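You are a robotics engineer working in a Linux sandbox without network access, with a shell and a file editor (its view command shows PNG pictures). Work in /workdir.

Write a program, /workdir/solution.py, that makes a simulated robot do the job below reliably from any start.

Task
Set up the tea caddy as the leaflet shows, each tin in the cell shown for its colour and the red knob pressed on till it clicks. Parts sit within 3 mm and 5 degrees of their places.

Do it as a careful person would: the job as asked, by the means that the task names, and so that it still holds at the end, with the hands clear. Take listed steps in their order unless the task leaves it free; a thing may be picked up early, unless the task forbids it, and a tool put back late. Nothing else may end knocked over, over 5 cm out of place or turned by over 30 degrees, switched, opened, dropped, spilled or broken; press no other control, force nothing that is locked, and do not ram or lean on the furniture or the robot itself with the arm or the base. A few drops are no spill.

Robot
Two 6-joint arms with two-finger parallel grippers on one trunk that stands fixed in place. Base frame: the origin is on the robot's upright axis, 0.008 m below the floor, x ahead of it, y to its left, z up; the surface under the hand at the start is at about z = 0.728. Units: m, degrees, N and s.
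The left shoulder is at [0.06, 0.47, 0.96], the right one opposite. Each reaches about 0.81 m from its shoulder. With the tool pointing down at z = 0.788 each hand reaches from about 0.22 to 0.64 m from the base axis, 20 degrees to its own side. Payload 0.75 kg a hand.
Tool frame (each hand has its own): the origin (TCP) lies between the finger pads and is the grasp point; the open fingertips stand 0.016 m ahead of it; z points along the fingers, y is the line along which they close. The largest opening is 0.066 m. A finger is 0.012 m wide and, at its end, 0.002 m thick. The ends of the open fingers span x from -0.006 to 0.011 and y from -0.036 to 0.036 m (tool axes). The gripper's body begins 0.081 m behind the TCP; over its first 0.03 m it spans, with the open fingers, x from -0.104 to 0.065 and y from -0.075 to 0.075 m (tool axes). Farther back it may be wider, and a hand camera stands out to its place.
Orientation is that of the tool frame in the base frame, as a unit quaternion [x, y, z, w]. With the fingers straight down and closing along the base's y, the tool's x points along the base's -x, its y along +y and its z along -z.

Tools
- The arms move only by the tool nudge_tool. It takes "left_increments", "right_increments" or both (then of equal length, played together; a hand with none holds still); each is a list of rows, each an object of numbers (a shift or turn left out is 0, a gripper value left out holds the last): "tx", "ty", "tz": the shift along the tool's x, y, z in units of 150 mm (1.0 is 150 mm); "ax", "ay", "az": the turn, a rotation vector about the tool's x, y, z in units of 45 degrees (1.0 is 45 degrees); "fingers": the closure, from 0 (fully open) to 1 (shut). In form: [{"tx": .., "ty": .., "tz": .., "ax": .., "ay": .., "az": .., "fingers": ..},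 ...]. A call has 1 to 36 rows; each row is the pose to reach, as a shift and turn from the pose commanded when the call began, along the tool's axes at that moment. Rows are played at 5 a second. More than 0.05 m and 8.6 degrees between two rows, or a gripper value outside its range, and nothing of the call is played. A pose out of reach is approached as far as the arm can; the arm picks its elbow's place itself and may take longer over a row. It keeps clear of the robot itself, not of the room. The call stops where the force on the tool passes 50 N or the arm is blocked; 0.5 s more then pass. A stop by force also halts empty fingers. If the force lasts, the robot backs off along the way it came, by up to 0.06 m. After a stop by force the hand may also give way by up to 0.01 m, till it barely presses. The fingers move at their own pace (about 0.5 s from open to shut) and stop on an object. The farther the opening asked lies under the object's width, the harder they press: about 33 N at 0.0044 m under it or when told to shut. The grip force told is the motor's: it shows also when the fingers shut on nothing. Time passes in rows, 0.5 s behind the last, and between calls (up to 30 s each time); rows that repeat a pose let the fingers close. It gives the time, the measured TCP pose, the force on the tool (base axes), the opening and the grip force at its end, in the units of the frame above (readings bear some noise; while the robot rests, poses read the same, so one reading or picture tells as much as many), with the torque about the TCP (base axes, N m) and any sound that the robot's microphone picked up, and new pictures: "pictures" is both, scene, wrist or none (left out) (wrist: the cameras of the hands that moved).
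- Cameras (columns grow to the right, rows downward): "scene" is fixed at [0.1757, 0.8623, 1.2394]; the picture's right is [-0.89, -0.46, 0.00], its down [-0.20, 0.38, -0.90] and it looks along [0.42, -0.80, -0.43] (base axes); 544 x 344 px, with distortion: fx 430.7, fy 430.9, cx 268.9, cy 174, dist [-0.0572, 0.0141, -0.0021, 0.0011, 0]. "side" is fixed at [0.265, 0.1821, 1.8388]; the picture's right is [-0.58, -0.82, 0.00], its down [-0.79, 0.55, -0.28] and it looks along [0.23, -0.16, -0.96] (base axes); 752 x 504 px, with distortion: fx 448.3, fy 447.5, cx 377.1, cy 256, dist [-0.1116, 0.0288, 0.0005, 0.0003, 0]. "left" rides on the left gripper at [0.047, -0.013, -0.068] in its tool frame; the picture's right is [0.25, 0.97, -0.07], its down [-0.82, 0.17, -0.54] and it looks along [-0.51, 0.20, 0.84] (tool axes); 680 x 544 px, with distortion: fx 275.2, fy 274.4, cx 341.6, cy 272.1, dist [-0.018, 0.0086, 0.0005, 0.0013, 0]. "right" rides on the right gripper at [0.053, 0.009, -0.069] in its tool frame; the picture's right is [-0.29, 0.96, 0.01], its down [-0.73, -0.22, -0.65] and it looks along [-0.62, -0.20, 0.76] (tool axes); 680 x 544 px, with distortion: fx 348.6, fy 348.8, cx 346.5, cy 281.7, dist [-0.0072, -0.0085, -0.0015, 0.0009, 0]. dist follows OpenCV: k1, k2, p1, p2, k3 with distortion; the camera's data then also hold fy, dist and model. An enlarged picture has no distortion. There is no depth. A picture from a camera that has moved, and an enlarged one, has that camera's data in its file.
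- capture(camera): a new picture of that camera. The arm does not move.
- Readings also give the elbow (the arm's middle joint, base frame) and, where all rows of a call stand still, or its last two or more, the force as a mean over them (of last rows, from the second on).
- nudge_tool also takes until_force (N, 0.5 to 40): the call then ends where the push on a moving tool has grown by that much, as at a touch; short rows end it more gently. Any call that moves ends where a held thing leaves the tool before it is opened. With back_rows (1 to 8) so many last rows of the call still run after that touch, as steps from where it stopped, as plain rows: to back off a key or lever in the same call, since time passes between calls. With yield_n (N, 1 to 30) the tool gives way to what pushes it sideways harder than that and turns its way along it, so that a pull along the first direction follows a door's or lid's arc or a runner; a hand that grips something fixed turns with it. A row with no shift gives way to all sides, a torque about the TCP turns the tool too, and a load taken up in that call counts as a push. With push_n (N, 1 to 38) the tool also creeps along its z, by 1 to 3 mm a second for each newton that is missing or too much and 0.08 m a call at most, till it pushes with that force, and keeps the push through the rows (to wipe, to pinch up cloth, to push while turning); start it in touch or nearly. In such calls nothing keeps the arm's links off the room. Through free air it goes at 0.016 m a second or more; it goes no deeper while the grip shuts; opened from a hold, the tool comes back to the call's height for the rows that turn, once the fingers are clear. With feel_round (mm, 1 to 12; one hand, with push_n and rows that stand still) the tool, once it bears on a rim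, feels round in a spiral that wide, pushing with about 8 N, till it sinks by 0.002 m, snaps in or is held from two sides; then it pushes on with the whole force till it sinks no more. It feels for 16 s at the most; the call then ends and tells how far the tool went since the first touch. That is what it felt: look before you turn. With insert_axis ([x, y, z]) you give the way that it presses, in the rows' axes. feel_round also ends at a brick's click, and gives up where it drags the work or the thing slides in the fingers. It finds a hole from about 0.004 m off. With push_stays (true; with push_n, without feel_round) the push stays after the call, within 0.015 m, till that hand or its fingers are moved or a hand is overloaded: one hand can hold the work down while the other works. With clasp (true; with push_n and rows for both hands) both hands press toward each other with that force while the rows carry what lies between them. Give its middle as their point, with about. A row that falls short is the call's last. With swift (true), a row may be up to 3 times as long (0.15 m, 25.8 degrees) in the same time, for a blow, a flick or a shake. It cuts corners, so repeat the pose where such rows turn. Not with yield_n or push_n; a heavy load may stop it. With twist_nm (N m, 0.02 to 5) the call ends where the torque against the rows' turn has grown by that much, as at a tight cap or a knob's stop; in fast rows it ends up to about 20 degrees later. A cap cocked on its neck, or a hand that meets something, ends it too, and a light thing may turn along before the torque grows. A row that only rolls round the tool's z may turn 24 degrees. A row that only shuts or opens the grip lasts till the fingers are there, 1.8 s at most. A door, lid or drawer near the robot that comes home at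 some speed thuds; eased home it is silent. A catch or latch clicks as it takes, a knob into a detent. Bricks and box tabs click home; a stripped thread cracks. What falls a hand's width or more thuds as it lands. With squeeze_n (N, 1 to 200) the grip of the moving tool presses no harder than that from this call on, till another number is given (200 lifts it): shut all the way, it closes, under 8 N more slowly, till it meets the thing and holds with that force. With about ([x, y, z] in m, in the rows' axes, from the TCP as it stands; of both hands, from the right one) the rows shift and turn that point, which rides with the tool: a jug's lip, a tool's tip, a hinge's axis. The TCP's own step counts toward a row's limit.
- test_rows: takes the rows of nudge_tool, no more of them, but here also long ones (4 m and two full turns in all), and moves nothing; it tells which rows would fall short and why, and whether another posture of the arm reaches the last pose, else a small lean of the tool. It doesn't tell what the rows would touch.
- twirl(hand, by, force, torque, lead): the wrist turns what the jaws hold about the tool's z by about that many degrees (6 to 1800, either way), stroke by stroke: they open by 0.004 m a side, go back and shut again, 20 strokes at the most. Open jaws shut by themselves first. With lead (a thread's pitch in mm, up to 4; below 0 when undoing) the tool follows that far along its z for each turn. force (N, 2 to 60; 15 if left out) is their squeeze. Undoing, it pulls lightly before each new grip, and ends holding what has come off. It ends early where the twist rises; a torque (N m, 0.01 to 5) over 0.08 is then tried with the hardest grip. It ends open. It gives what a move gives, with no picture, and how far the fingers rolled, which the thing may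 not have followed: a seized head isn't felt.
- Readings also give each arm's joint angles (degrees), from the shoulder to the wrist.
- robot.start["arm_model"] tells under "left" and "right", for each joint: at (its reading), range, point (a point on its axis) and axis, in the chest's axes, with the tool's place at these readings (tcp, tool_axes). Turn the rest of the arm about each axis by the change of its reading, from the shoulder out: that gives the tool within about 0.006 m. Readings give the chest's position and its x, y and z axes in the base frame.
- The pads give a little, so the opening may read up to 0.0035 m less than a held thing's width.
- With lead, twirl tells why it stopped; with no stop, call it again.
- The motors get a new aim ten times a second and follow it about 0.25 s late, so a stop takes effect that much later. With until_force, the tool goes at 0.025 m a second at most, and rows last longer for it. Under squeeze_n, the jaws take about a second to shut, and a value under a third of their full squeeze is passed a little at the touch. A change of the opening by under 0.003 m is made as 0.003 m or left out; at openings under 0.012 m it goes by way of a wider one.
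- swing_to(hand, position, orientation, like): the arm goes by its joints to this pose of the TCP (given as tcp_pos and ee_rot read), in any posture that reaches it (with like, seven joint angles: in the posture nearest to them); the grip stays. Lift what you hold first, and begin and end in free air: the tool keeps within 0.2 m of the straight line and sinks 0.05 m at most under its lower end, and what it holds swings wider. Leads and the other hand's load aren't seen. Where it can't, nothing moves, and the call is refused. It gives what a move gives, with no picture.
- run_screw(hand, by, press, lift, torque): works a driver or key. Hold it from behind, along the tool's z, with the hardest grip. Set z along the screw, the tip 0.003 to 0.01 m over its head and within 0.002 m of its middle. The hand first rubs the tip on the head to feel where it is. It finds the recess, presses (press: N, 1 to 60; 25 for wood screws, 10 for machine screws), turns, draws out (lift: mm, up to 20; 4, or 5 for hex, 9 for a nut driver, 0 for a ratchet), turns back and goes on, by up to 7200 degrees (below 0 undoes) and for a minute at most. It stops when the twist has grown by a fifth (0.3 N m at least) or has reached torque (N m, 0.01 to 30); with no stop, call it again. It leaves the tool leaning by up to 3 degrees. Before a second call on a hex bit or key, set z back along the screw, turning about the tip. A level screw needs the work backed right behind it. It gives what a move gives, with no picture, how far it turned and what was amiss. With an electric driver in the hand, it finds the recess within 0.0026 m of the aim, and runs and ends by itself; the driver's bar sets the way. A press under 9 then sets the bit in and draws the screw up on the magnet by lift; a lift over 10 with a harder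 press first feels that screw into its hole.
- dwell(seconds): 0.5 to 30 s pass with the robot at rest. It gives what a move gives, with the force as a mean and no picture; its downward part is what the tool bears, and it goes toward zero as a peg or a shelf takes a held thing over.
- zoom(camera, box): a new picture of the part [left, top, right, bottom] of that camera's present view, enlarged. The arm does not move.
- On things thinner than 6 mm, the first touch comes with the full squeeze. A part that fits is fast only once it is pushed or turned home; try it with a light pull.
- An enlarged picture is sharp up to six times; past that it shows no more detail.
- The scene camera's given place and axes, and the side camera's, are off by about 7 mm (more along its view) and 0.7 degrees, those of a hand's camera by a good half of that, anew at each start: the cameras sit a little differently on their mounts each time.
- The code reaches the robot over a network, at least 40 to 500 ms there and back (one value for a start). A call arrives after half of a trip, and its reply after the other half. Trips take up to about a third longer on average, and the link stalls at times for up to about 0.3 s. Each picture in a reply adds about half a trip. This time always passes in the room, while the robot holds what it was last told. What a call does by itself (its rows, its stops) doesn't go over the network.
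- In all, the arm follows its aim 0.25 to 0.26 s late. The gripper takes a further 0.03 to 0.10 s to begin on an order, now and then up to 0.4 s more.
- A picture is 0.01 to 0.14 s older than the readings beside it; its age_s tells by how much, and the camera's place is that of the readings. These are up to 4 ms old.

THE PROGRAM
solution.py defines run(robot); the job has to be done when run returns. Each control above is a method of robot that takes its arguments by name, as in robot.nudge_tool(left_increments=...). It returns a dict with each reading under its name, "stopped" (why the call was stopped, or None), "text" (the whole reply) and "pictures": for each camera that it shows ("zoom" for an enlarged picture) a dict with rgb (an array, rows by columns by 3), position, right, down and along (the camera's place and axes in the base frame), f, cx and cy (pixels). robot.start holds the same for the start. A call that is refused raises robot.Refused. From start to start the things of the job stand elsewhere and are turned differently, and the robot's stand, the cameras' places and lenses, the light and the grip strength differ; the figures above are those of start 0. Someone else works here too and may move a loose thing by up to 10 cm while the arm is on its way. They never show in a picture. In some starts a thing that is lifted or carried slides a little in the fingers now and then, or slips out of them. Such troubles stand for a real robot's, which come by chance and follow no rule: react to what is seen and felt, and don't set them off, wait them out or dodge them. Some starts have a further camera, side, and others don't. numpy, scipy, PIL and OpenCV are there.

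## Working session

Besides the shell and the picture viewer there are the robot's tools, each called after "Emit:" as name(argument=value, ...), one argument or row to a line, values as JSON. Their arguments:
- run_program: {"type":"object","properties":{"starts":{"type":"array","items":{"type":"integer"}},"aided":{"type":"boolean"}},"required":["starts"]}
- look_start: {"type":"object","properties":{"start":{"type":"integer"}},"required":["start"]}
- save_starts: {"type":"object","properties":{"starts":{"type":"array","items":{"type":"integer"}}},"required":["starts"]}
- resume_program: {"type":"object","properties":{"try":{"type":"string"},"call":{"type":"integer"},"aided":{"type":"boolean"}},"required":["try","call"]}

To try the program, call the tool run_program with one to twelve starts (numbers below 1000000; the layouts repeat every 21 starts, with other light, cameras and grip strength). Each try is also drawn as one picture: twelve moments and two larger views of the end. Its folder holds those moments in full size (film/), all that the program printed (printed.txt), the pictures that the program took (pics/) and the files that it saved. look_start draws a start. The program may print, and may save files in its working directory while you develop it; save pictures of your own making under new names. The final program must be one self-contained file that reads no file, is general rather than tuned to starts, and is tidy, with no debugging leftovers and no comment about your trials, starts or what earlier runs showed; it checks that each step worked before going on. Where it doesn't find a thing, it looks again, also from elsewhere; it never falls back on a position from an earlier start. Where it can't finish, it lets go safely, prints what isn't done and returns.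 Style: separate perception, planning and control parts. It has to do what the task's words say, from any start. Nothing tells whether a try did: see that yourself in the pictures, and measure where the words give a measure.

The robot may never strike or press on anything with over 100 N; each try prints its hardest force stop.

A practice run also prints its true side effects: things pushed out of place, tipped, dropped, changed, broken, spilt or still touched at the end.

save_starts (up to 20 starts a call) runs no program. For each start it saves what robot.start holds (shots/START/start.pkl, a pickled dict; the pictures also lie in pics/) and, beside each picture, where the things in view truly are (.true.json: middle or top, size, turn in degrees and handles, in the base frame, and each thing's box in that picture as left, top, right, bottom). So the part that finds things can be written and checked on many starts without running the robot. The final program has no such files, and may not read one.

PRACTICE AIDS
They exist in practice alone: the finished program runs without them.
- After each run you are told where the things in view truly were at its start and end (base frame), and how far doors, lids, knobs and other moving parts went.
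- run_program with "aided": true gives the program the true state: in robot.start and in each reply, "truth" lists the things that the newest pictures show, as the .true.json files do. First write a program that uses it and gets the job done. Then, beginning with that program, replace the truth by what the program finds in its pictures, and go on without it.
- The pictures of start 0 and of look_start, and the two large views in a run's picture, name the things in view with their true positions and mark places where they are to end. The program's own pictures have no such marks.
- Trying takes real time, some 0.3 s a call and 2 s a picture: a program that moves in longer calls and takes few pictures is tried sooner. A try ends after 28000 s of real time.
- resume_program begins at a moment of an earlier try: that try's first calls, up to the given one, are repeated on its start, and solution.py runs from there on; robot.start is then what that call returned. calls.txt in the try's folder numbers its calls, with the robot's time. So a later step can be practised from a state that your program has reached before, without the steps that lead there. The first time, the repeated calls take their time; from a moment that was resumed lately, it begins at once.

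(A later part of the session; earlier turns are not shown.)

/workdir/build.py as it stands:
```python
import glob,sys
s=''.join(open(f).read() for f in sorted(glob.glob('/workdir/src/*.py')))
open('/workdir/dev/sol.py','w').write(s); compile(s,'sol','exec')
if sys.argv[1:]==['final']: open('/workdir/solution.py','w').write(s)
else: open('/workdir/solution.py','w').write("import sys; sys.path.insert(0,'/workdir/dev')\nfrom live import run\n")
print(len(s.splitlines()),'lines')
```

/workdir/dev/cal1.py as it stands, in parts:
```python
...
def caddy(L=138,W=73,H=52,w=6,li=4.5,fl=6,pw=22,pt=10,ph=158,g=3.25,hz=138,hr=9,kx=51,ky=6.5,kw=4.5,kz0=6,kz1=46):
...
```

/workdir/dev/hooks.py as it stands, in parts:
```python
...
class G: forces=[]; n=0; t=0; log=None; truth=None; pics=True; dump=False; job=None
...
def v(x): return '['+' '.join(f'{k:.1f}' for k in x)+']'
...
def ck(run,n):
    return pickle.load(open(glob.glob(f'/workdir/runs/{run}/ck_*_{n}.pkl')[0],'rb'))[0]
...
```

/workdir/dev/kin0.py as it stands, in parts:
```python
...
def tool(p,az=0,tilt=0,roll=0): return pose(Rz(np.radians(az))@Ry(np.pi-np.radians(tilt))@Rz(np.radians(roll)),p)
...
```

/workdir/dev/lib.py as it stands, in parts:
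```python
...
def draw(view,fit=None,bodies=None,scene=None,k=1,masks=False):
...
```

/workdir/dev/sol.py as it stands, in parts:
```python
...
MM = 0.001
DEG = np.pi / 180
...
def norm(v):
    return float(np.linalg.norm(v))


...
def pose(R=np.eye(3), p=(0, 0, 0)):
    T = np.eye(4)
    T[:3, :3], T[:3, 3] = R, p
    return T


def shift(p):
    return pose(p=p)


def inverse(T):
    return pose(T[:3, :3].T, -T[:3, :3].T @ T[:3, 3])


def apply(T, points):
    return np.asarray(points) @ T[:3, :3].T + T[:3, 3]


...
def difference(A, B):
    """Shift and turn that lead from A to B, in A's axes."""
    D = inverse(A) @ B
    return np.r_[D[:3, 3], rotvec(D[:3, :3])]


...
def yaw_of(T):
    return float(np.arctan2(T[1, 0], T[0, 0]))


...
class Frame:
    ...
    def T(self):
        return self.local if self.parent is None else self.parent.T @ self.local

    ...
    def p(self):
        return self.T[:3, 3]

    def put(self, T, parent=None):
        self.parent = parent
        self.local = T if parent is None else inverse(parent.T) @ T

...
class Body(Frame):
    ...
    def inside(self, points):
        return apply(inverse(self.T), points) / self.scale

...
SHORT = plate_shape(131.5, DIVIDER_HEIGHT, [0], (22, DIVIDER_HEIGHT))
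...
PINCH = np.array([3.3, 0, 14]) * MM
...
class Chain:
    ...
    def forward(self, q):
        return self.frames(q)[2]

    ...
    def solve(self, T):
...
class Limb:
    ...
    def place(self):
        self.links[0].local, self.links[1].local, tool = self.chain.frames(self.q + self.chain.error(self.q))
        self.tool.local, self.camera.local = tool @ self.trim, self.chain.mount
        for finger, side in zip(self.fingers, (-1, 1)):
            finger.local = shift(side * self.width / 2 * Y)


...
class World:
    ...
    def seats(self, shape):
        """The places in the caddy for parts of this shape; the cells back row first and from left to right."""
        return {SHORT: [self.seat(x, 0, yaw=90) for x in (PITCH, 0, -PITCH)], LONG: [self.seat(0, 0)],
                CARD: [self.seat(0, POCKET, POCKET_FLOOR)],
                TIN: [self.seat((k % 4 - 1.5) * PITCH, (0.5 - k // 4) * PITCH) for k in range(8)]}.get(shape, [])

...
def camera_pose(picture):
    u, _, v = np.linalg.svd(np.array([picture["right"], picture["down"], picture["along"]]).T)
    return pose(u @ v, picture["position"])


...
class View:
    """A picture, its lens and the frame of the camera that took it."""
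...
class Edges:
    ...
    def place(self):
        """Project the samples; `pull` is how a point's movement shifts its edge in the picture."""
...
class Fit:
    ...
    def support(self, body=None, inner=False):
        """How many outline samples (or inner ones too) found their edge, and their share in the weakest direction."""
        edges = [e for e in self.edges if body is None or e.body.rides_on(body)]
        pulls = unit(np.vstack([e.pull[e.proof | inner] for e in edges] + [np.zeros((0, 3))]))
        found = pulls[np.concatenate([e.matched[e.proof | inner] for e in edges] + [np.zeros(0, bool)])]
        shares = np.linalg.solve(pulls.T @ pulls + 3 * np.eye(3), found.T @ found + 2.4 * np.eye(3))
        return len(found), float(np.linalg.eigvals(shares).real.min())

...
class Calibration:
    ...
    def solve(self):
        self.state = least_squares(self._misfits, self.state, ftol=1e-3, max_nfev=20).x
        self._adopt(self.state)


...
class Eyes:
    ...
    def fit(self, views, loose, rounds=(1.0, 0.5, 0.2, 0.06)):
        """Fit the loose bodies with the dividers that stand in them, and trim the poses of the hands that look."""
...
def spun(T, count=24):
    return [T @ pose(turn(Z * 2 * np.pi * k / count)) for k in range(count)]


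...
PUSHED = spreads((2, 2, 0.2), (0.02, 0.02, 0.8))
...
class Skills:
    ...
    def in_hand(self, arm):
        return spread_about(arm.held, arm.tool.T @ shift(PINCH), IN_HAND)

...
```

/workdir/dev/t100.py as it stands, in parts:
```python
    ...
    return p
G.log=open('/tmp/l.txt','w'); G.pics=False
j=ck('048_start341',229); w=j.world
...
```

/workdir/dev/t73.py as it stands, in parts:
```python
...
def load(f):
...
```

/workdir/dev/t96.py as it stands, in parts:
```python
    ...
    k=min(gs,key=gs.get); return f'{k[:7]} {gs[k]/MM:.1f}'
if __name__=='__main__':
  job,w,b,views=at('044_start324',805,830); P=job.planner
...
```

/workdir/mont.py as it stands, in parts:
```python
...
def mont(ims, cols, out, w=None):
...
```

View /workdir/v/a.png

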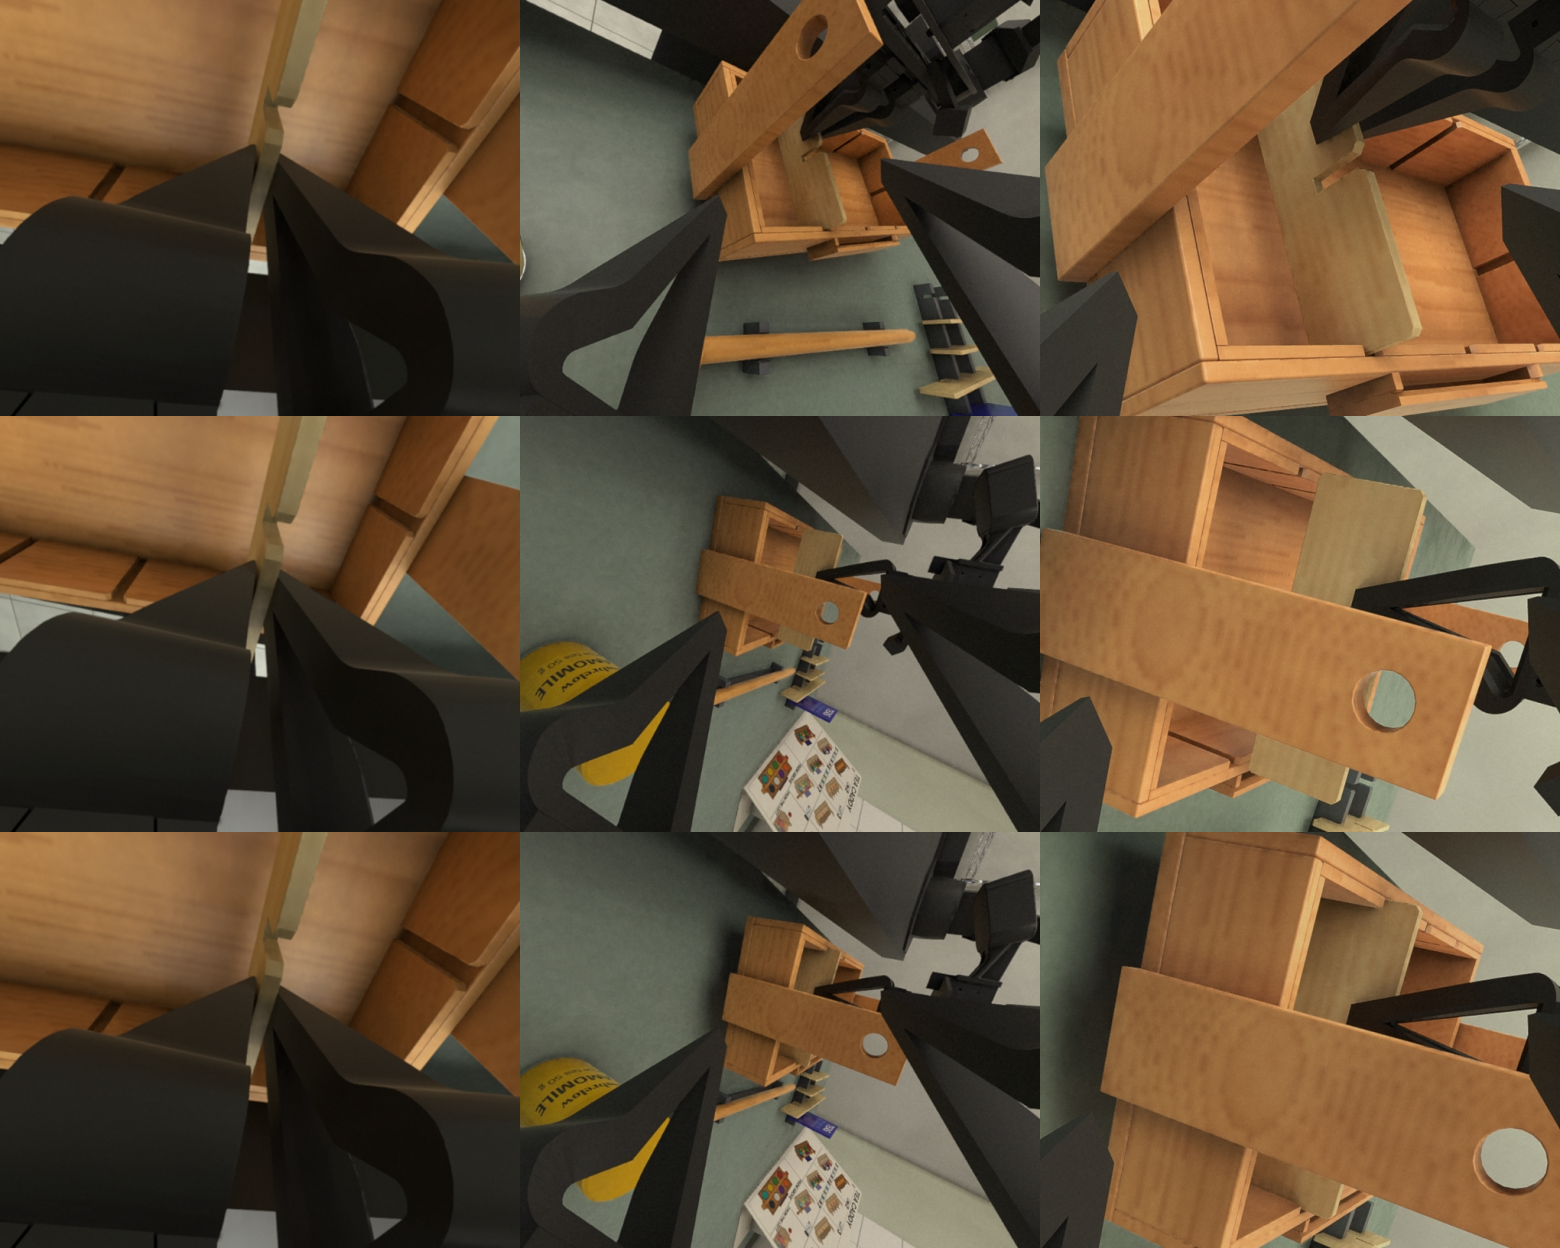

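```bash
cd /workdir
cat dev/live.py; sed -n 60,200p dev/hooks.py; cat dev/s.sh; echo '{"349": {"steps": [1,2,3,4,19]}}' > dev/plan.json; python3 build.py; cat solution.py
```

```text
from hooks import *
for n in ['survey','carry','slot_in','stand_in','park','slide','watch','thread_rod','fit_knob','touch','take','let_go','review','recover','check_tins','slip_on','lay_down','squeeze_handle','give_up']: announce(n)
def where(e): return '<'.join(f.name for f in traceback.extract_tb(e.__traceback__)[::-1] if 'sol.py' in f.filename and f.name!='attempt')
_ca=sol.calibrate_arms
def ca(chains,shots,w): pickle.dump((shots,),open('shots.pkl','wb')); return _ca(chains,shots,w)
sol.calibrate_arms=ca
def pr(s):
    e=sys.exc_info()[1]; s=re.sub(r'stopped in row.*left the tool.*','DROP',s); s=f'{G.n} {s[:90]} '+(where(e)[:32] if e and s[0]=='T' else ''); log('PRINT',s); print(s.replace("isn't where it was expected","unseen").replace('Trouble: the','').replace('Trouble: ',''),end='| ')
sol.print=pr
def a_gone(eyes,r,c,views,bodies,update=False):
    if r or update: log('  gone',[b.name for b in r],'of',len(bodies))
    if r and G.pics and views: pickle.dump((views,bodies,eyes.world),open(f'gone_{G.n:04d}.pkl','wb')); mont([draw(x,bodies=eyes.world.known) for x in views],min(len(views),3),f'gone_{G.n:04d}.jpg')
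wrapm(Eyes,'gone',a_gone)
_sup=Fit.support
def sup(s,*a,**k):
    r=_sup(s,*a,**k)
    if sys._getframe(1).f_code.co_name=='gone' and s.frames[0].name=='rack': log('  rackgone',sum(e.proof.sum() for e in s.edges),'%d %.2f'%r,v(difference(s.starts[0],s.frames[0].local)/U))
    return r
Fit.support=sup
wrapm(Search,'accept',lambda s,r,c,b:log('  found',b.name,v(b.p/MM),v(rotvec(b.T[:3,:3])/DEG)))
wrapm(Job,'leave_seated',lambda j,r,c,m,*a:log('SEATED',m.part.name,v(r/U)))
import os,json,re
CFG=json.load(open('/workdir/dev/plan.json')).get((re.findall(r'start(\d+)',os.getcwd()) or [''])[-1],{})
_follow=Rig.follow
def follow(rig,paths,widths=None):
    st=[f.name for f in traceback.extract_stack()]
    for arm,path in paths.items():
        for d in CFG.get('drop',[]):
            if arm.held and d[0] in arm.held.name and d[1] in st:
                CFG['drop'].remove(d); _follow(rig,{arm:path[:max(1,int(len(path)*d[2]))]}); log('TESTDROP',d,v(arm.held.middle/MM))
                rig.grip({arm:min(arm.width+.012,.066)}); rig.grip({arm:0}); raise Stopped('TEST '+d[0][:4])
    for d in CFG.get('drop',[]):
        if d[0]=='caddy' and st[-2]=='carry':
            d[3]-=1
            if d[3]<0:
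                CFG['drop'].remove(d); _follow(rig,{a:p[:max(1,int(len(p)*d[2]))] for a,p in paths.items()}); arm=getattr(rig,d[1]); log('TESTDROP',d)
                rig.grip({arm:.03}); rig.grip({arm:0}); raise Stopped('TEST')
    _follow(rig,paths,widths)
Rig.follow=follow
def a_locate(s,r,c,b,l):
    if G.pics and G.n>40: pickle.dump((s.views,b,s.world,c),open(f'loc_{G.n:04d}.pkl','wb')); mont([draw(x,bodies=[b],scene=s.world.known) for x in s.views],3,f'loc_{G.n:04d}.jpg')
wrapm(Search,"locate",a_locate,lambda s,b,l:b.T)
def run(robot):
    P,job,step=begin(robot); mock=type(robot).__name__=='Mock'
    try:
        if step==0: job.attempt(job.survey)
        if step<=1: job.plan=[(n,getattr(a,'func',a).__name__,getattr(a,'args',()),p) for n,a,p in job.steps()]
        for k in range(max(step,1),len(job.plan)+1):
            if k not in CFG.get('steps',[k]): continue
            if not mock and k>step: job.rig._call(P.dwell,seconds=.5); checkpoint(job,k)
            n,a,args,p=job.plan[k-1]
            for s in CFG.get('shove',[]):
                if s[0]==k: job.attempt(partial(shove,job,p,s[1]),p)
            job.attempt(partial(getattr(job,a),*args),p)
        print('DONE',G.n,end=' ')
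    except Trouble as e: print('GAVE UP',end=' '); job.give_up()
    except Exception as e: log(traceback.format_exc()); print('CRASH',traceback.format_exc()[-400:])
    if not mock: pickle.dump(job.world,open('world.pkl','wb'))
    if G.truth and not mock:
        try: judge(robot,job.world)
        except Exception as e: print('nojudge',repr(e)[:60])
def judge(robot,w):
    tr={}
    for c in robot.start['pictures']:
        for t in robot.capture(camera=c).get('truth',[]): tr[t['name']+str(t['centre'])]=t
    nm=lambda n:{'tea caddy':'caddy','tea menu card':'card','caddy handle':'rod','handle knob':'knob'}.get(n,NAMES.get(n.split()[0],'')+' tin' if 'tin' in n else n)
    B=[b for b in w.group(w.caddy) if any(nm(t['name'])==b.name for t in tr.values())]
    Q=np.array([min((np.array(t['centre']) for t in tr.values() if nm(t['name'])==b.name),key=lambda c:norm(c-b.middle)) for b in B])
    P=apply(inverse(w.caddy.T),[b.middle for b in B]); p,q=P-P.mean(0),Q-Q.mean(0)
    a=np.arctan2(np.cross(q,p)[:,2].sum(),(q*p)[:,:2].sum()); L=q@turn(Z*a).T; ref=[k for k,b in enumerate(B) if b.shape in(CADDY,SHORT,LONG)]
    W=np.array([min((apply(T,b.shape.centre*b.scale) for T in w.seats(b.shape)),key=lambda c:norm(c-m),default=m) for b,m in zip(B,P)])
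    L+=(W-L)[ref].mean(0); T=[k for k,b in enumerate(B) if b.shape is TIN]
    for k,b in enumerate(B): log('JUDGE',b.name,'true',v((L-W)[k]/MM),'belief',v((P-W)[k]/MM))
    e=np.linalg.norm((L-W)[:,:2],axis=1)/MM; print(f'JUDGE n={len(B)} worst {B[e.argmax()].name} {e.max():.1f}',end=' ')
    if T: print('tinbelief %.1f'%np.linalg.norm((L-P)[T,:2]/MM,axis=1).max())
def a_lo(e,r,c,views,b):
    if r and G.pics: log('  otherwise',b.name,v(c[:3,2]),v(b.T[:3,2])); pickle.dump((views,[b],e.world),open(f'dump_{G.n:04d}.pkl','wb'))
wrapm(Eyes,'lies_otherwise',a_lo,lambda e,views,b:b.T)

_pl=sol.plan_lift; HEM=set()
def pl(planner,plate):
    if CFG.get('hem') and sys._getframe(1).f_code.co_name=='prepare' and id(plate) not in HEM: HEM.add(id(plate)); pr('HEM'); return None
    return _pl(planner,plate)
sol.plan_lift=pl
for n in ('free_plate','lay_rod_aside'): announce(n)

def shove(job,plate,mm):
    move=needed(_pl(job.planner,plate),plate); parent=plate.parent; job.pick(move); arm=move.arm; T=plate.T
    job.move_by(arm,mm*MM*T[:3,0]); job.rig.relax(arm); job.let_go(arm,move.source.width,parent); log('TESTSHOVE',v((plate.p-T[:3,3])/MM))
    job.move_by(arm,50*MM*Z); arm.exit=None; plate.put(T,parent); job.retire(arm); pr('SHOVE %s %d'%(plate.name[:5],mm))
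    else: job=Job(P)
    G.job=job; return P,job,step

import copyreg
_S={id(getattr(sol,n)):n for n in 'CADDY KNOB ROD CARD SHORT LONG RACK REST TIN TRUNK'.split()}
def _shape(n): return getattr(sol,n)
def _red(s): return (_shape,(_S[id(s)],)) if id(s) in _S else object.__reduce_ex__(s,2)
for _c in(Blocks,Turned): copyreg.pickle(_c,_red)
def ck(run,n):
    return pickle.load(open(glob.glob(f'/workdir/runs/{run}/ck_*_{n}.pkl')[0],'rb'))[0]
def tr(f,*a):
    try: r=f(*a); return getattr(r,'cost',r is not None)
    except Trouble as e: return str(e)
awk -v a=$2 -v b=$3 '$1>=a && $1<=b' /workdir/runs/$1/log.txt | grep -v 'fit trial' | cut -c1-${4:-200} | sed 's/| hand.*//; s/over \[[^]]*\]//; s/^\([0-9]*\) [0-9]*s/\1/; s/  */ /g; s/-0\.0/0/g; s/ 0\.0/ 0/g'
3147 lines
import sys; sys.path.insert(0,'/workdir/dev')
from live import run
```

Emit:
run_program(
  starts=[349],
  aided=true,
)

```text
start 349: the program ran to its end; ended at 457 s after 228 calls; force stops 0; side effects: none; picture: runs/055_start349/film.png
truly, at the start (base frame, m): tea caddy middle [0.585, -0.05, 0.79], turned -116.0 degrees; short divider middle [0.475, 0.318, 0.741], turned -104.0 degrees; short divider middle [0.514, 0.308, 0.741], turned -104.0 degrees; short divider middle [0.553, 0.299, 0.741], turned -104.0 degrees; long divider middle [0.592, 0.289, 0.741], turned -104.0 degrees; tea menu card middle [0.631, 0.279, 0.776], turned -104.0 degrees; assam tea tin middle [0.52, -0.409, 0.753], turned -142.0 degrees; green tea tin middle [0.703, -0.281, 0.753], turned -81.0 degrees; chamomile tea tin middle [0.344, -0.242, 0.753], turned -92.0 degrees; mint tea tin middle [0.636, -0.251, 0.753], turned -83.0 degrees; rooibos tea tin middle [0.537, -0.326, 0.753], turned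 -81.0 degrees; berry tea tin middle [0.396, -0.426, 0.753], turned -92.0 degrees; jasmine tea tin middle [0.596, -0.451, 0.753], turned -107.0 degrees; chai tea tin middle [0.698, -0.354, 0.753], turned -107.0 degrees; caddy handle middle [0.452, 0.005, 0.735], turned 165.0 degrees; handle knob middle [0.543, -0.263, 0.721], turned -74.0 degrees
truly, at the end (base frame, m): tea caddy middle [0.298, 0.017, 0.79], turned -90.0 degrees; short divider middle [0.292, -0.048, 0.741], turned -180.0 degrees; short divider middle [0.292, 0.017, 0.741], turned 0.0 degrees; short divider middle [0.292, 0.083, 0.741], turned -180.0 degrees; long divider middle [0.292, 0.017, 0.741], turned 90.0 degrees; tea menu card middle [0.628, 0.279, 0.776], turned -105.0 degrees; assam tea tin middle [0.52, -0.409, 0.753], turned -142.0 degrees; green tea tin middle [0.703, -0.281, 0.753], turned -81.0 degrees; chamomile tea tin middle [0.344, -0.242, 0.753], turned -92.0 degrees; mint tea tin middle [0.636, -0.251, 0.753], turned -83.0 degrees; rooibos tea tin middle [0.537, -0.326, 0.753], turned -81.0 degrees; berry tea tin middle [0.396, -0.426, 0.753], turned -92.0 degrees; jasmine tea tin middle [0.596, -0.451, 0.753], turned -107.0 degrees; chai tea tin middle [0.698, -0.354, 0.753], turned -107.0 degrees; caddy handle middle [0.452, 0.005, 0.735], turned 165.0 degrees; handle knob middle [0.543, -0.263, 0.721], turned -74.0 degrees
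DONE 224 JUDGE n=5 worst short divider 0.7
```

```bash
cd /workdir && cp bak/solution_054.py solution.py; bash dev/s.sh 055_start349 83 125 220
```

```text
83 . settle l 2 [457.2 274.9 761.8] w 12.7 F [2.4 -1.1 -2.0]
83 settle 1 [-0.9 0.3 -0.7] [0.2 0.2 -0.1]
83 TAKE left short divider
84 . grip l 2 [457.8 274.7 761.9] w 3.9 F [3.4 -1.0 -0.6]
85 . move_by l 7 [457.0 275.1 800.4] w 3.9 F [-0.2 0.5 -3.1]
86 . travel r 11 [340.6 -330.2 1052.7] w 33.7 F [0.5 1.3 -1.0]
87 . travel l 21 [236.8 -47.3 831.9] w 3.9 F [0.1 -0.9 0.9]
87 WATCH right
88 . travel r 11 [365.6 -149.5 857.9] w 65.8 F [-2.9 -1.9 0.7]
92 . settle l 5 [241.1 -45.8 816.7] w 3.9 F [1.0 -0.3 1.8]
92 settle 1 [0.7 -0.6 2.0] [0 0.1 0.3]
96 . settle l 3 [241.3 -44.5 810.5] w 3.9 F [-0.7 -0.5 1.4]
96 settle 1 [0.3 0.5 0] [0.1 -0.1 0.2]
97 . feed l 2 [241.3 -45.1 806.2] w 3.9 F [1.2 -0.8 1.4]
98 . feed l 3 [241.5 -45.5 800.8] w 3.9 F [-0.1 -0.4 0.9]
99 . feed l 3 [241.6 -45.3 791.9] w 3.9 F [0.7 -1.1 1.6]
100 . feed l 4 [241.2 -44.3 779.6] w 3.9 F [0.5 -0.4 0.5]
101 . feed l 4 [240.8 -44.0 766.7] w 3.9 F [-0.3 0.2 1.0]
102 . feed l 3 [242.7 -45.2 760.2] w 3.9 F [-1.2 5.8 2.4]
102 feed 6 [1.6 0.3 0.2]
103 . ease l 2 [242.7 -45.7 760.3] w 3.9 F [-0.7 1.2 -0.4]
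106 feed 0 [0.2 0.3 -3.1]
106 LET_GO left caddy
107 . grip l 2 [242.6 -45.3 760.8] w 12.9 F [0.2 0.3 -0.4]
109 . move_by l 7 [242.2 -45.2 802.3] w 12.9 F [-0.3 0.4 -1.9]
112 SEATED short divider [0.4 -0.3 -0.7 0.1 0.1 0.2]
113 CHECKPOINT 2
113 SLOT_IN short divider
114 . move_by l 5 [241.5 -45.8 828.0] w 12.9 F [-0.9 0 -1.8]
115 . travel l 22 [503.9 290.1 805.2] w 12.9 F [1.3 0 1.1]
116 rackgone 386 327 0.72 [0.3 -0.6 -0.2 -0.1 0 0.3]
117 . settle l 2 [501.8 288.9 802.3] w 12.9 F [0.3 -0.8 0.7]
117 settle 1 [0 1.1 -1.3] [0.1 0 -0.3]
118 . settle l 8 [500.7 288.6 763.1] w 12.9 F [0.6 -0.2 1.3]
118 settle 1 [-1.1 0.9 -0.5] [0.3 0 -0.2]
120 . settle l 2 [502.6 287.5 764.4] w 12.9 F [-2.9 2.0 1.1]
121 . settle l 2 [501.6 287.4 762.6] w 12.9 F [1.9 -0.6 0.8]
121 settle 2 [0.0 0.2 -0.3] [-0.1 0.1 0.2]
121 TAKE left short divider
122 . grip l 2 [501.4 287.2 762.6] w 3.9 F [1.6 0.1 1.6]
123 . move_by l 7 [502.0 286.6 802.9] w 3.9 F [-0.8 0.3 -2.1]
124 . travel l 31 [308.2 19.6 831.0] w 3.9 F [0.3 -0.8 0.1]
124 WATCH right
125 . travel r 6 [347.5 -214.5 946.1] w 65.8 F [4.4 1.3 -1.1]
```

```bash
cd /workdir && sed -n 1,40p src/g_calibration.py; sed -n 1,104p src/d_kinematics.py | grep -n "mount\|def "; ls runs/055_start349/*.pkl; cat src/e_vision.py | sed -n 60,245p
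```

```text
# =============================================================================
# Perception: calibrating the hand cameras and the joints
# =============================================================================

def spreads(shifts, turns):
    """Spreads for a fit, from mm and degrees."""
    return np.r_[np.ones(3) * shifts * MM, np.ones(3) * turns * DEG]


class Shot:
    """A hand camera's picture, with both arms as they stood."""

    def __init__(self, picture, arm, other):
        self.picture = picture
        self.limb, self.other = (Limb(a.chain, a.q, a.width) for a in (arm, other))
        self.view = View(picture, self.limb.camera, self.limb.fingers + self.other.bodies)

    def refresh(self):
        self.limb.place()
        self.other.place()


def calibrate_mount(chain, shots):
    """Find the camera's place on the hand from the outlines of the fingers."""
    camera, sights = Frame(chain.mount), []
    for shot in shots:
        fingers = [Body(f.name, f.shape, f.colour, f.local) for f in shot.limb.fingers]
        view = View(shot.picture, camera, fingers)
        sights += [(view, finger) for finger in fingers]
    fit = Fit(sights, [], {camera: spreads((3, 3, 6), 0.25)}, rounds=(1.3, 0.8, 0.4, 0.2, 0.1))
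    if fit.support()[1] < 0.4:
        raise Trouble(f"the {chain.name} camera doesn't show its fingers clearly")
    chain.mount = camera.local


class Calibration:
    """Joint errors, the parts' scale and the caddy's pose, from the cameras' poses relative to the caddy."""

13:    """One arm's kinematics, with the errors of its readings and the mount of its camera."""
15:    def __init__(self, name, start):
23:        self.mount = inverse(self.forward(self.read(start))) @ camera_pose(start["pictures"][name])
24:        self.palm = palm_shape(self.mount[:3, 3])
26:    def frames(self, q):
34:    def forward(self, q):
37:    def jacobian(self, q, point=(0, 0, 0)):
44:    def wrist(self, T):
47:    def solve(self, T):
56:    def read(self, reply):
65:    def levers(self, q):
69:    def error(self, q):
72:    def readings_for(self, T):
77:    def strain(self, T):
90:    def __init__(self, chain, q, width):
93:        self.camera = Frame(chain.mount, self.tool)
100:    def place(self):
102:        self.tool.local, self.camera.local = tool @ self.trim, self.chain.mount
runs/055_start349/ck_115.6_43.pkl
runs/055_start349/ck_246.7_113.pkl
runs/055_start349/ck_312.1_152.pkl
runs/055_start349/ck_370.1_188.pkl
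runs/055_start349/ck_437.7_221.pkl
runs/055_start349/loc_0042.pkl
runs/055_start349/shots.pkl
runs/055_start349/world.pkl
        near = np.flatnonzero(to_centre @ to_centre - np.maximum(directions @ to_centre, 0) ** 2
                              < (body.shape.radius * body.scale) ** 2)
        if len(near):
            local_eye = body.inside(eye)
            t = body.shape.hit(local_eye, body.inside(points[near]) - local_eye)
            closer = t < nearest[near]
            nearest[near[closer]], index[near[closer]] = t[closer], k
    return nearest, index


def over_table(points):
    return (np.abs(points[..., :2] - (0.56, 0)) < (0.39, 0.72)).all(-1)


def meets_table(eye, rays):
    """Which rays end on the table top, and not somewhere in the room."""
    return over_table(eye + rays * (eye[2] - TABLE_GUESS) / np.maximum(-rays[:, 2:], 1e-6))


class Edges:
    """The edge samples of one body that one view should show, and the colour step expected at each."""

    def __init__(self, view, body, scene):
        self.view, self.body = view, body
        eye, R = view.camera.p, body.T[:3, :3]
        samples = np.vstack([body.shape.paint, body.shape.edge_samples(body.inside(eye))])
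        points, out = body.outside(samples[:, 0]), samples[:, 2] @ R.T
        pixels = view.project(points)
        across = np.linalg.norm(np.cross(samples[:, 1] @ R.T, unit(points - eye)), axis=1)
        keep = np.flatnonzero(view.holds(pixels, 4) & (across > 0.3))
        travelled = np.cumsum(np.minimum(np.linalg.norm(np.diff(pixels[keep], axis=0, prepend=0), axis=1), 7)) // 7
        keep = keep[np.diff(travelled, prepend=-1) > 0]
        scene = list(scene) + view.masks
        keep = keep[first_hits(eye, points[keep] + 0.2 * MM * out[keep], scene)[0] > 1]
        samples, points, out = samples[keep], points[keep], out[keep]
        aside = unit(np.cross(samples[:, 1] @ R.T, points - eye))
        aside *= np.where((aside * out).sum(1) < 0, -1, 1)[:, None]
        pixel = np.linalg.norm(points - eye, axis=1, keepdims=True) / view.focal[0]
        behind = first_hits(eye, points + 2.5 * pixel * aside, scene)[1]
        behind[keep < len(body.shape.paint)] = -2
        palette = [b.colour for b in scene] + ["white", "table"]
        self.step = np.array(CHROMA[body.colour]) - np.array([CHROMA[colour] for colour in palette])[behind]
        self.darker = (body.colour in DARK_COLOURS) - np.isin(palette, DARK_COLOURS).astype(int)[behind]
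        self.outline = (np.linalg.norm(self.step, axis=1) > 0.1) | (self.darker != 0) | (body.shape is RACK)
        unforeseen = (np.array([b.shape is TRUNK for b in scene] + [False, True])[behind]
                      & ~meets_table(eye, points - eye))
        shaded = body.shape is KNOB and body.parent is not None
        self.leniency = np.where(unforeseen, 0.5, GLOSS.get(body.shape, 0.15 * shaded))
        if body.shape is TIN and R[2, 2] > 0.7:   # its side mirrors the table, so only its lid counts as outline
            self.outline &= samples[:, 0, 2] > (TIN_HEIGHT - 2) * MM
        self.proof = self.outline & ~unforeseen
        self.local, self.along, self.aside = samples[:, 0], samples[:, 1], aside @ R
        self.weight = np.where(behind == -2, 4, 1)   # a tin's band tells which end is up

    def __len__(self):
        return len(self.local)

    def place(self):
        """Project the samples; `pull` is how a point's movement shifts its edge in the picture."""
        view, R = self.view, self.body.T[:3, :3]
        self.points = self.body.outside(self.local)
        self.pixels = view.project(self.points)
        slopes = np.stack([view.project(self.points + 1e-5 * d) - self.pixels for d in np.eye(3)], -1) / 1e-5
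        self.tangent = unit(np.einsum("nij,nj->ni", slopes, self.along @ R.T))
        self.normal = self.tangent[:, ::-1] * (1, -1)
        self.pull = np.einsum("ni,nij->nj", self.normal, slopes)
        flip = np.where((self.pull * (self.aside @ R.T)).sum(1) < 0, -1, 1)[:, None]
        self.normal, self.pull = self.normal * flip, self.pull * flip

    def candidates(self, reach, count=5):
        """Offsets (px along the normal) and weights of the likeliest picture edges near each sample."""
        offsets = np.arange(-reach - 3, reach + 4)
        line = self.pixels[:, None] + offsets[:, None] * self.normal[:, None]
        profile = np.mean([self.view.colours(line + a * self.tangent[:, None]) for a in (-3, -1.5, 0, 1.5, 3)],
                          axis=0, dtype=np.float32)
        change = profile[:, 4:-2] - profile[:, 2:-4]
        light = change.mean(2)
        slope = np.sqrt(light ** 2 + 2 * ((change - light[..., None]) ** 2).sum(2))
        inner, outer = (profile[:, :-6] + profile[:, 1:-5]) / 2, (profile[:, 6:] + profile[:, 5:-1]) / 2
        contrast = slope / ((inner + outer).mean(2) / 2 + 25)
        expected = self.step[:, None]
        size = np.linalg.norm(expected, axis=2)
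        found = chroma(inner) - chroma(outer)
        share = np.clip((found * expected).sum(2) / (size ** 2 + 1e-6), 0.7, 1.2)
        misfit = np.linalg.norm(found - share[..., None] * expected, axis=2) / (0.16 + 0.12 * size)
        rise = self.darker[:, None] * np.log((outer.max(2) + 6) / (inner.max(2) + 6))
        likeness = np.exp(-misfit ** 2 / 2) * np.where(self.darker[:, None] == 0, 1, np.clip(rise / 0.4, 0, 1))
        weight = contrast ** 2 / (contrast ** 2 + 0.1 ** 2) * np.maximum(likeness, self.leniency[:, None])
        before, after = np.roll(slope, 1, 1), np.roll(slope, -1, 1)
        weight *= (slope >= before) & (slope > after) & self.view.holds(line[:, 3:-3])
        weight[:, [0, -1]] = 0
        where = offsets[3:-3] + np.clip((before - after) / (2 * np.minimum(before + after - 2 * slope, -1e-6)), -1, 1)
        best = np.argsort(-weight, axis=1)[:, :count]
        return np.take_along_axis(where, best, 1), np.take_along_axis(weight, best, 1)


class Fit:
    """Moves the loose frames until the bodies' edges lie on the edges in the views.

    sights are pairs of a view and a body. loose maps a frame to how far it may be off: six spreads
    (shift, turn, in its own axes) or a matrix whose columns are independent twists.
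    """

    def __init__(self, sights, scene, loose, rounds=(1.0, 0.35, 0.08)):
        self.frames = list(loose)
        self.spreads = [np.diag(s) if np.ndim(s) == 1 else s for s in loose.values()]
        self.starts = [f.local.copy() for f in self.frames]
        self.cuts = np.cumsum([0] + [s.shape[1] for s in self.spreads])
        self.state = np.zeros(self.cuts[-1])
        self.covariance = np.eye(len(self.state))
        self.edges = []
        for width in rounds:
            self.edges = [e for e in (Edges(v, b, scene) for v, b in sights) if len(e)]
            if self.edges:
                self._settle(width)

    def _jacobian(self, edges):
        columns = []
        for frame, spread in zip(self.frames, self.spreads):
            sign = int(edges.body.rides_on(frame)) - int(edges.view.camera.rides_on(frame))
            T = frame.T
            moment = np.cross(edges.points - T[:3, 3], edges.pull)
            columns.append(sign * np.c_[edges.pull @ T[:3, :3], moment @ T[:3, :3]] @ spread)
        return np.hstack(columns)

    def _settle(self, width):
        """Softly assign picture edges to samples, ever more narrowly, and solve for the state."""
        parts = []
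        for edges in self.edges:
            edges.place()
            J = self._jacobian(edges)
            blur = np.clip(width * np.linalg.norm(J, axis=1), 1.2, 30)
            parts.append((J, blur, *edges.candidates(int(2.2 * np.percentile(blur, 80)) + 2), edges.outline))
        J, blur, offsets, weights, outline = (np.concatenate(p) for p in zip(*parts))
        start = self.state.copy()
        for narrowing in np.geomspace(1, 0.2, 10):
            sigma = np.maximum(blur * narrowing, 0.8)
            gaps = offsets - (J @ (self.state - start))[:, None]
            belief = weights * np.exp(-0.5 * (gaps / sigma[:, None]) ** 2)
            total = belief.sum(1)
            aim = (belief * offsets).sum(1) / (total + 1e-9)
            trust = total / (total + 0.15) * np.where(outline, 1, 0.6 / sigma) / (2.5 + 0.5 * sigma ** 2)
            information = J.T @ (J * trust[:, None]) + np.eye(len(start))
            self.state = np.linalg.solve(information, J.T @ (trust * (aim + J @ start)))
        self.covariance = np.linalg.inv(information)
        gaps = offsets - (J @ (self.state - start))[:, None]
        matched = ((np.abs(gaps) < 1.6) & (weights > 0.08)).any(1)
        evidence = np.log1p((weights * np.exp(-gaps ** 2 / 2)).sum(1) / 0.15)
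        ends = np.cumsum([len(e) for e in self.edges])[:-1]
        for edges, found, weight in zip(self.edges, np.split(matched, ends), np.split(evidence, ends)):
            edges.matched, edges.evidence = found, weight
        self._write(self.state)

    def _write(self, state):
        for k, frame in enumerate(self.frames):
            frame.local = self.starts[k] @ twist(self.spreads[k] @ state[self.cuts[k]:self.cuts[k + 1]])

    def undo(self):
        self._write(0 * self.state)

    def redo(self):
        self._write(self.state)

    def evidence(self):
        """How well the samples lie on edges, on average."""
        return sum(e.evidence @ e.weight for e in self.edges) / (15 + sum(e.weight.sum() for e in self.edges))

    def support(self, body=None, inner=False):
        """How many outline samples (or inner ones too) found their edge, and their share in the weakest direction."""
        edges = [e for e in self.edges if body is None or e.body.rides_on(body)]
        pulls = unit(np.vstack([e.pull[e.proof | inner] for e in edges] + [np.zeros((0, 3))]))
        found = pulls[np.concatenate([e.matched[e.proof | inner] for e in edges] + [np.zeros(0, bool)])]
        shares = np.linalg.solve(pulls.T @ pulls + 3 * np.eye(3), found.T @ found + 2.4 * np.eye(3))
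        return len(found), float(np.linalg.eigvals(shares).real.min())

    def confidence(self, body):
        """The body's support, by all of its edges where too little of its outline shows."""
        count, share = self.support(body, sum(e.proof.sum() for e in self.edges if e.body.rides_on(body)) < 16)
        return share * (count >= 8)


def spread_about(body, T, spread):
    """The body's twists for spreads that are given about another pose."""
    A = inverse(body.T) @ T
    R = A[:3, :3]
    return np.block([[R, np.cross(A[:3, 3], R.T).T], [0 * R, R]]) * spread
```

```bash
cd /workdir/dev && cat > t101.py <<'E'
from hooks import *
import json
P='/workdir/runs/054_start349/pics/'
def pic(n):
    d=json.load(open(P+n+'.json')); d['rgb']=cv2.imread(P+n+'.png')[...,::-1].copy(); return d
shots=pickle.load(open('/workdir/runs/055_start349/shots.pkl','rb'))[0]
M0={s.limb.chain.name:inverse(s.limb.chain.forward(s.limb.q))@camera_pose(s.picture) for s in shots}
def at(j,n,w):
    a=j.left if 'left' in n else j.right; p=pic(n); a.q=a.chain.solve(camera_pose(p)@inverse(M0[a.name])); a.width=w; a.trim=pose(); a.place()
    return p
def views(j,k):
    l,r=at(j,f'{k}_left',.0039),at(j,f'{k+1}_right',.066)
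    return [View(l,j.left.camera,j.left.fingers+j.right.bodies)]+[View(p,j.right.camera,j.right.fingers+j.left.bodies) for p in (r,pic(f'{k+2}_zoom'))]
G.log=open('/tmp/l.txt','w'); G.pics=False
def setup():
    j=ck('055_start349',113); w=j.world; plate=[p for p in w.shorts if p.parent is w.caddy][0]; seat=plate.local
    views(j,121); print('tool',v(j.left.tool.p/MM))
    plate.put(shift(.050*Z)@plate.T); off=plate.inside(apply(j.left.tool.T,PINCH))*(0,1,0); plate.put(plate.T@shift(off),j.left.tool); j.left.held=plate; j.left.taken=plate.local
    return j,w,plate,min(spun(w.seats(SHORT)[0],2),key=lambda T:norm(T-seat))
if __name__=='__main__':
  j,w,plate,seat=setup(); ims=[]
  for k in (117,121,157,161,181,217,221,236):
    vs=views(j,k)
    for wide in (4,2,1): fit=j.eyes.fit(vs,{w.caddy:wide*PUSHED,plate:wide*j.in_hand(j.left)})
    d=difference(w.caddy.T@seat,plate.T)
    print(k,'caddy %d %.2f'%fit.support(w.caddy),'plate %d %.2f'%fit.support(plate),'plate-seat',v(d/U),'caddy',v(w.caddy.p/MM),'%.1f'%(yaw_of(w.caddy.T)/DEG),'inhand',v(difference(j.left.taken,plate.local)/U))
    if k in (121,161,221): ims+=[draw(x,fit) for x in vs]
  mont(ims,3,'/workdir/v/a.png',560)
E
python3 t101.py
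```

```text
tool [263.4 -44.9 816.2]
117 caddy 266 0.96 plate 146 0.69 plate-seat [-2.2 -3.6 72.0 -0.6 -0.1 -0.8] caddy [287.6 20.7 711.5] -89.9 inhand [-0.8 -0.0 4.7 0.3 0.0 -0.6]
121 caddy 268 0.98 plate 148 0.56 plate-seat [0.2 -1.0 54.6 -0.1 0.1 -0.1] caddy [287.6 20.8 711.5] -89.9 inhand [-0.9 -0.1 4.7 0.2 0.2 -0.5]
157 caddy 288 0.94 plate 151 0.61 plate-seat [0.2 -0.3 68.2 -0.2 -0.0 -0.2] caddy [287.6 25.1 711.4] -91.2 inhand [-0.9 -0.1 4.7 0.3 0.3 -0.6]
161 caddy 280 0.96 plate 148 0.60 plate-seat [-0.6 0.4 53.8 -0.1 0.1 -0.1] caddy [287.5 25.1 711.3] -91.2 inhand [-1.0 -0.1 4.7 0.3 0.3 -0.5]
181 caddy 262 0.93 plate 146 0.54 plate-seat [0.9 -1.7 54.9 -0.0 0.3 0.1] caddy [286.5 26.2 711.3] -91.1 inhand [-1.1 -0.0 4.6 0.4 0.5 -0.6]
217 caddy 300 0.93 plate 118 0.63 plate-seat [-2.1 -1.6 66.2 -0.6 0.1 -0.6] caddy [279.7 28.6 711.5] -93.3 inhand [-1.4 -0.1 4.5 0.2 0.5 -0.8]
221 caddy 300 0.88 plate 111 0.59 plate-seat [1.0 -2.5 55.5 -3.3 0.4 0.1] caddy [279.7 28.7 711.5] -93.4 inhand [-1.9 -2.5 4.9 -3.0 1.0 -0.7]
236 caddy 291 0.92 plate 103 0.56 plate-seat [-0.6 -1.0 55.9 -4.7 0.8 -0.1] caddy [279.6 25.4 711.5] -92.9 inhand [-2.0 -3.4 5.2 -4.1 1.2 -0.6]
```

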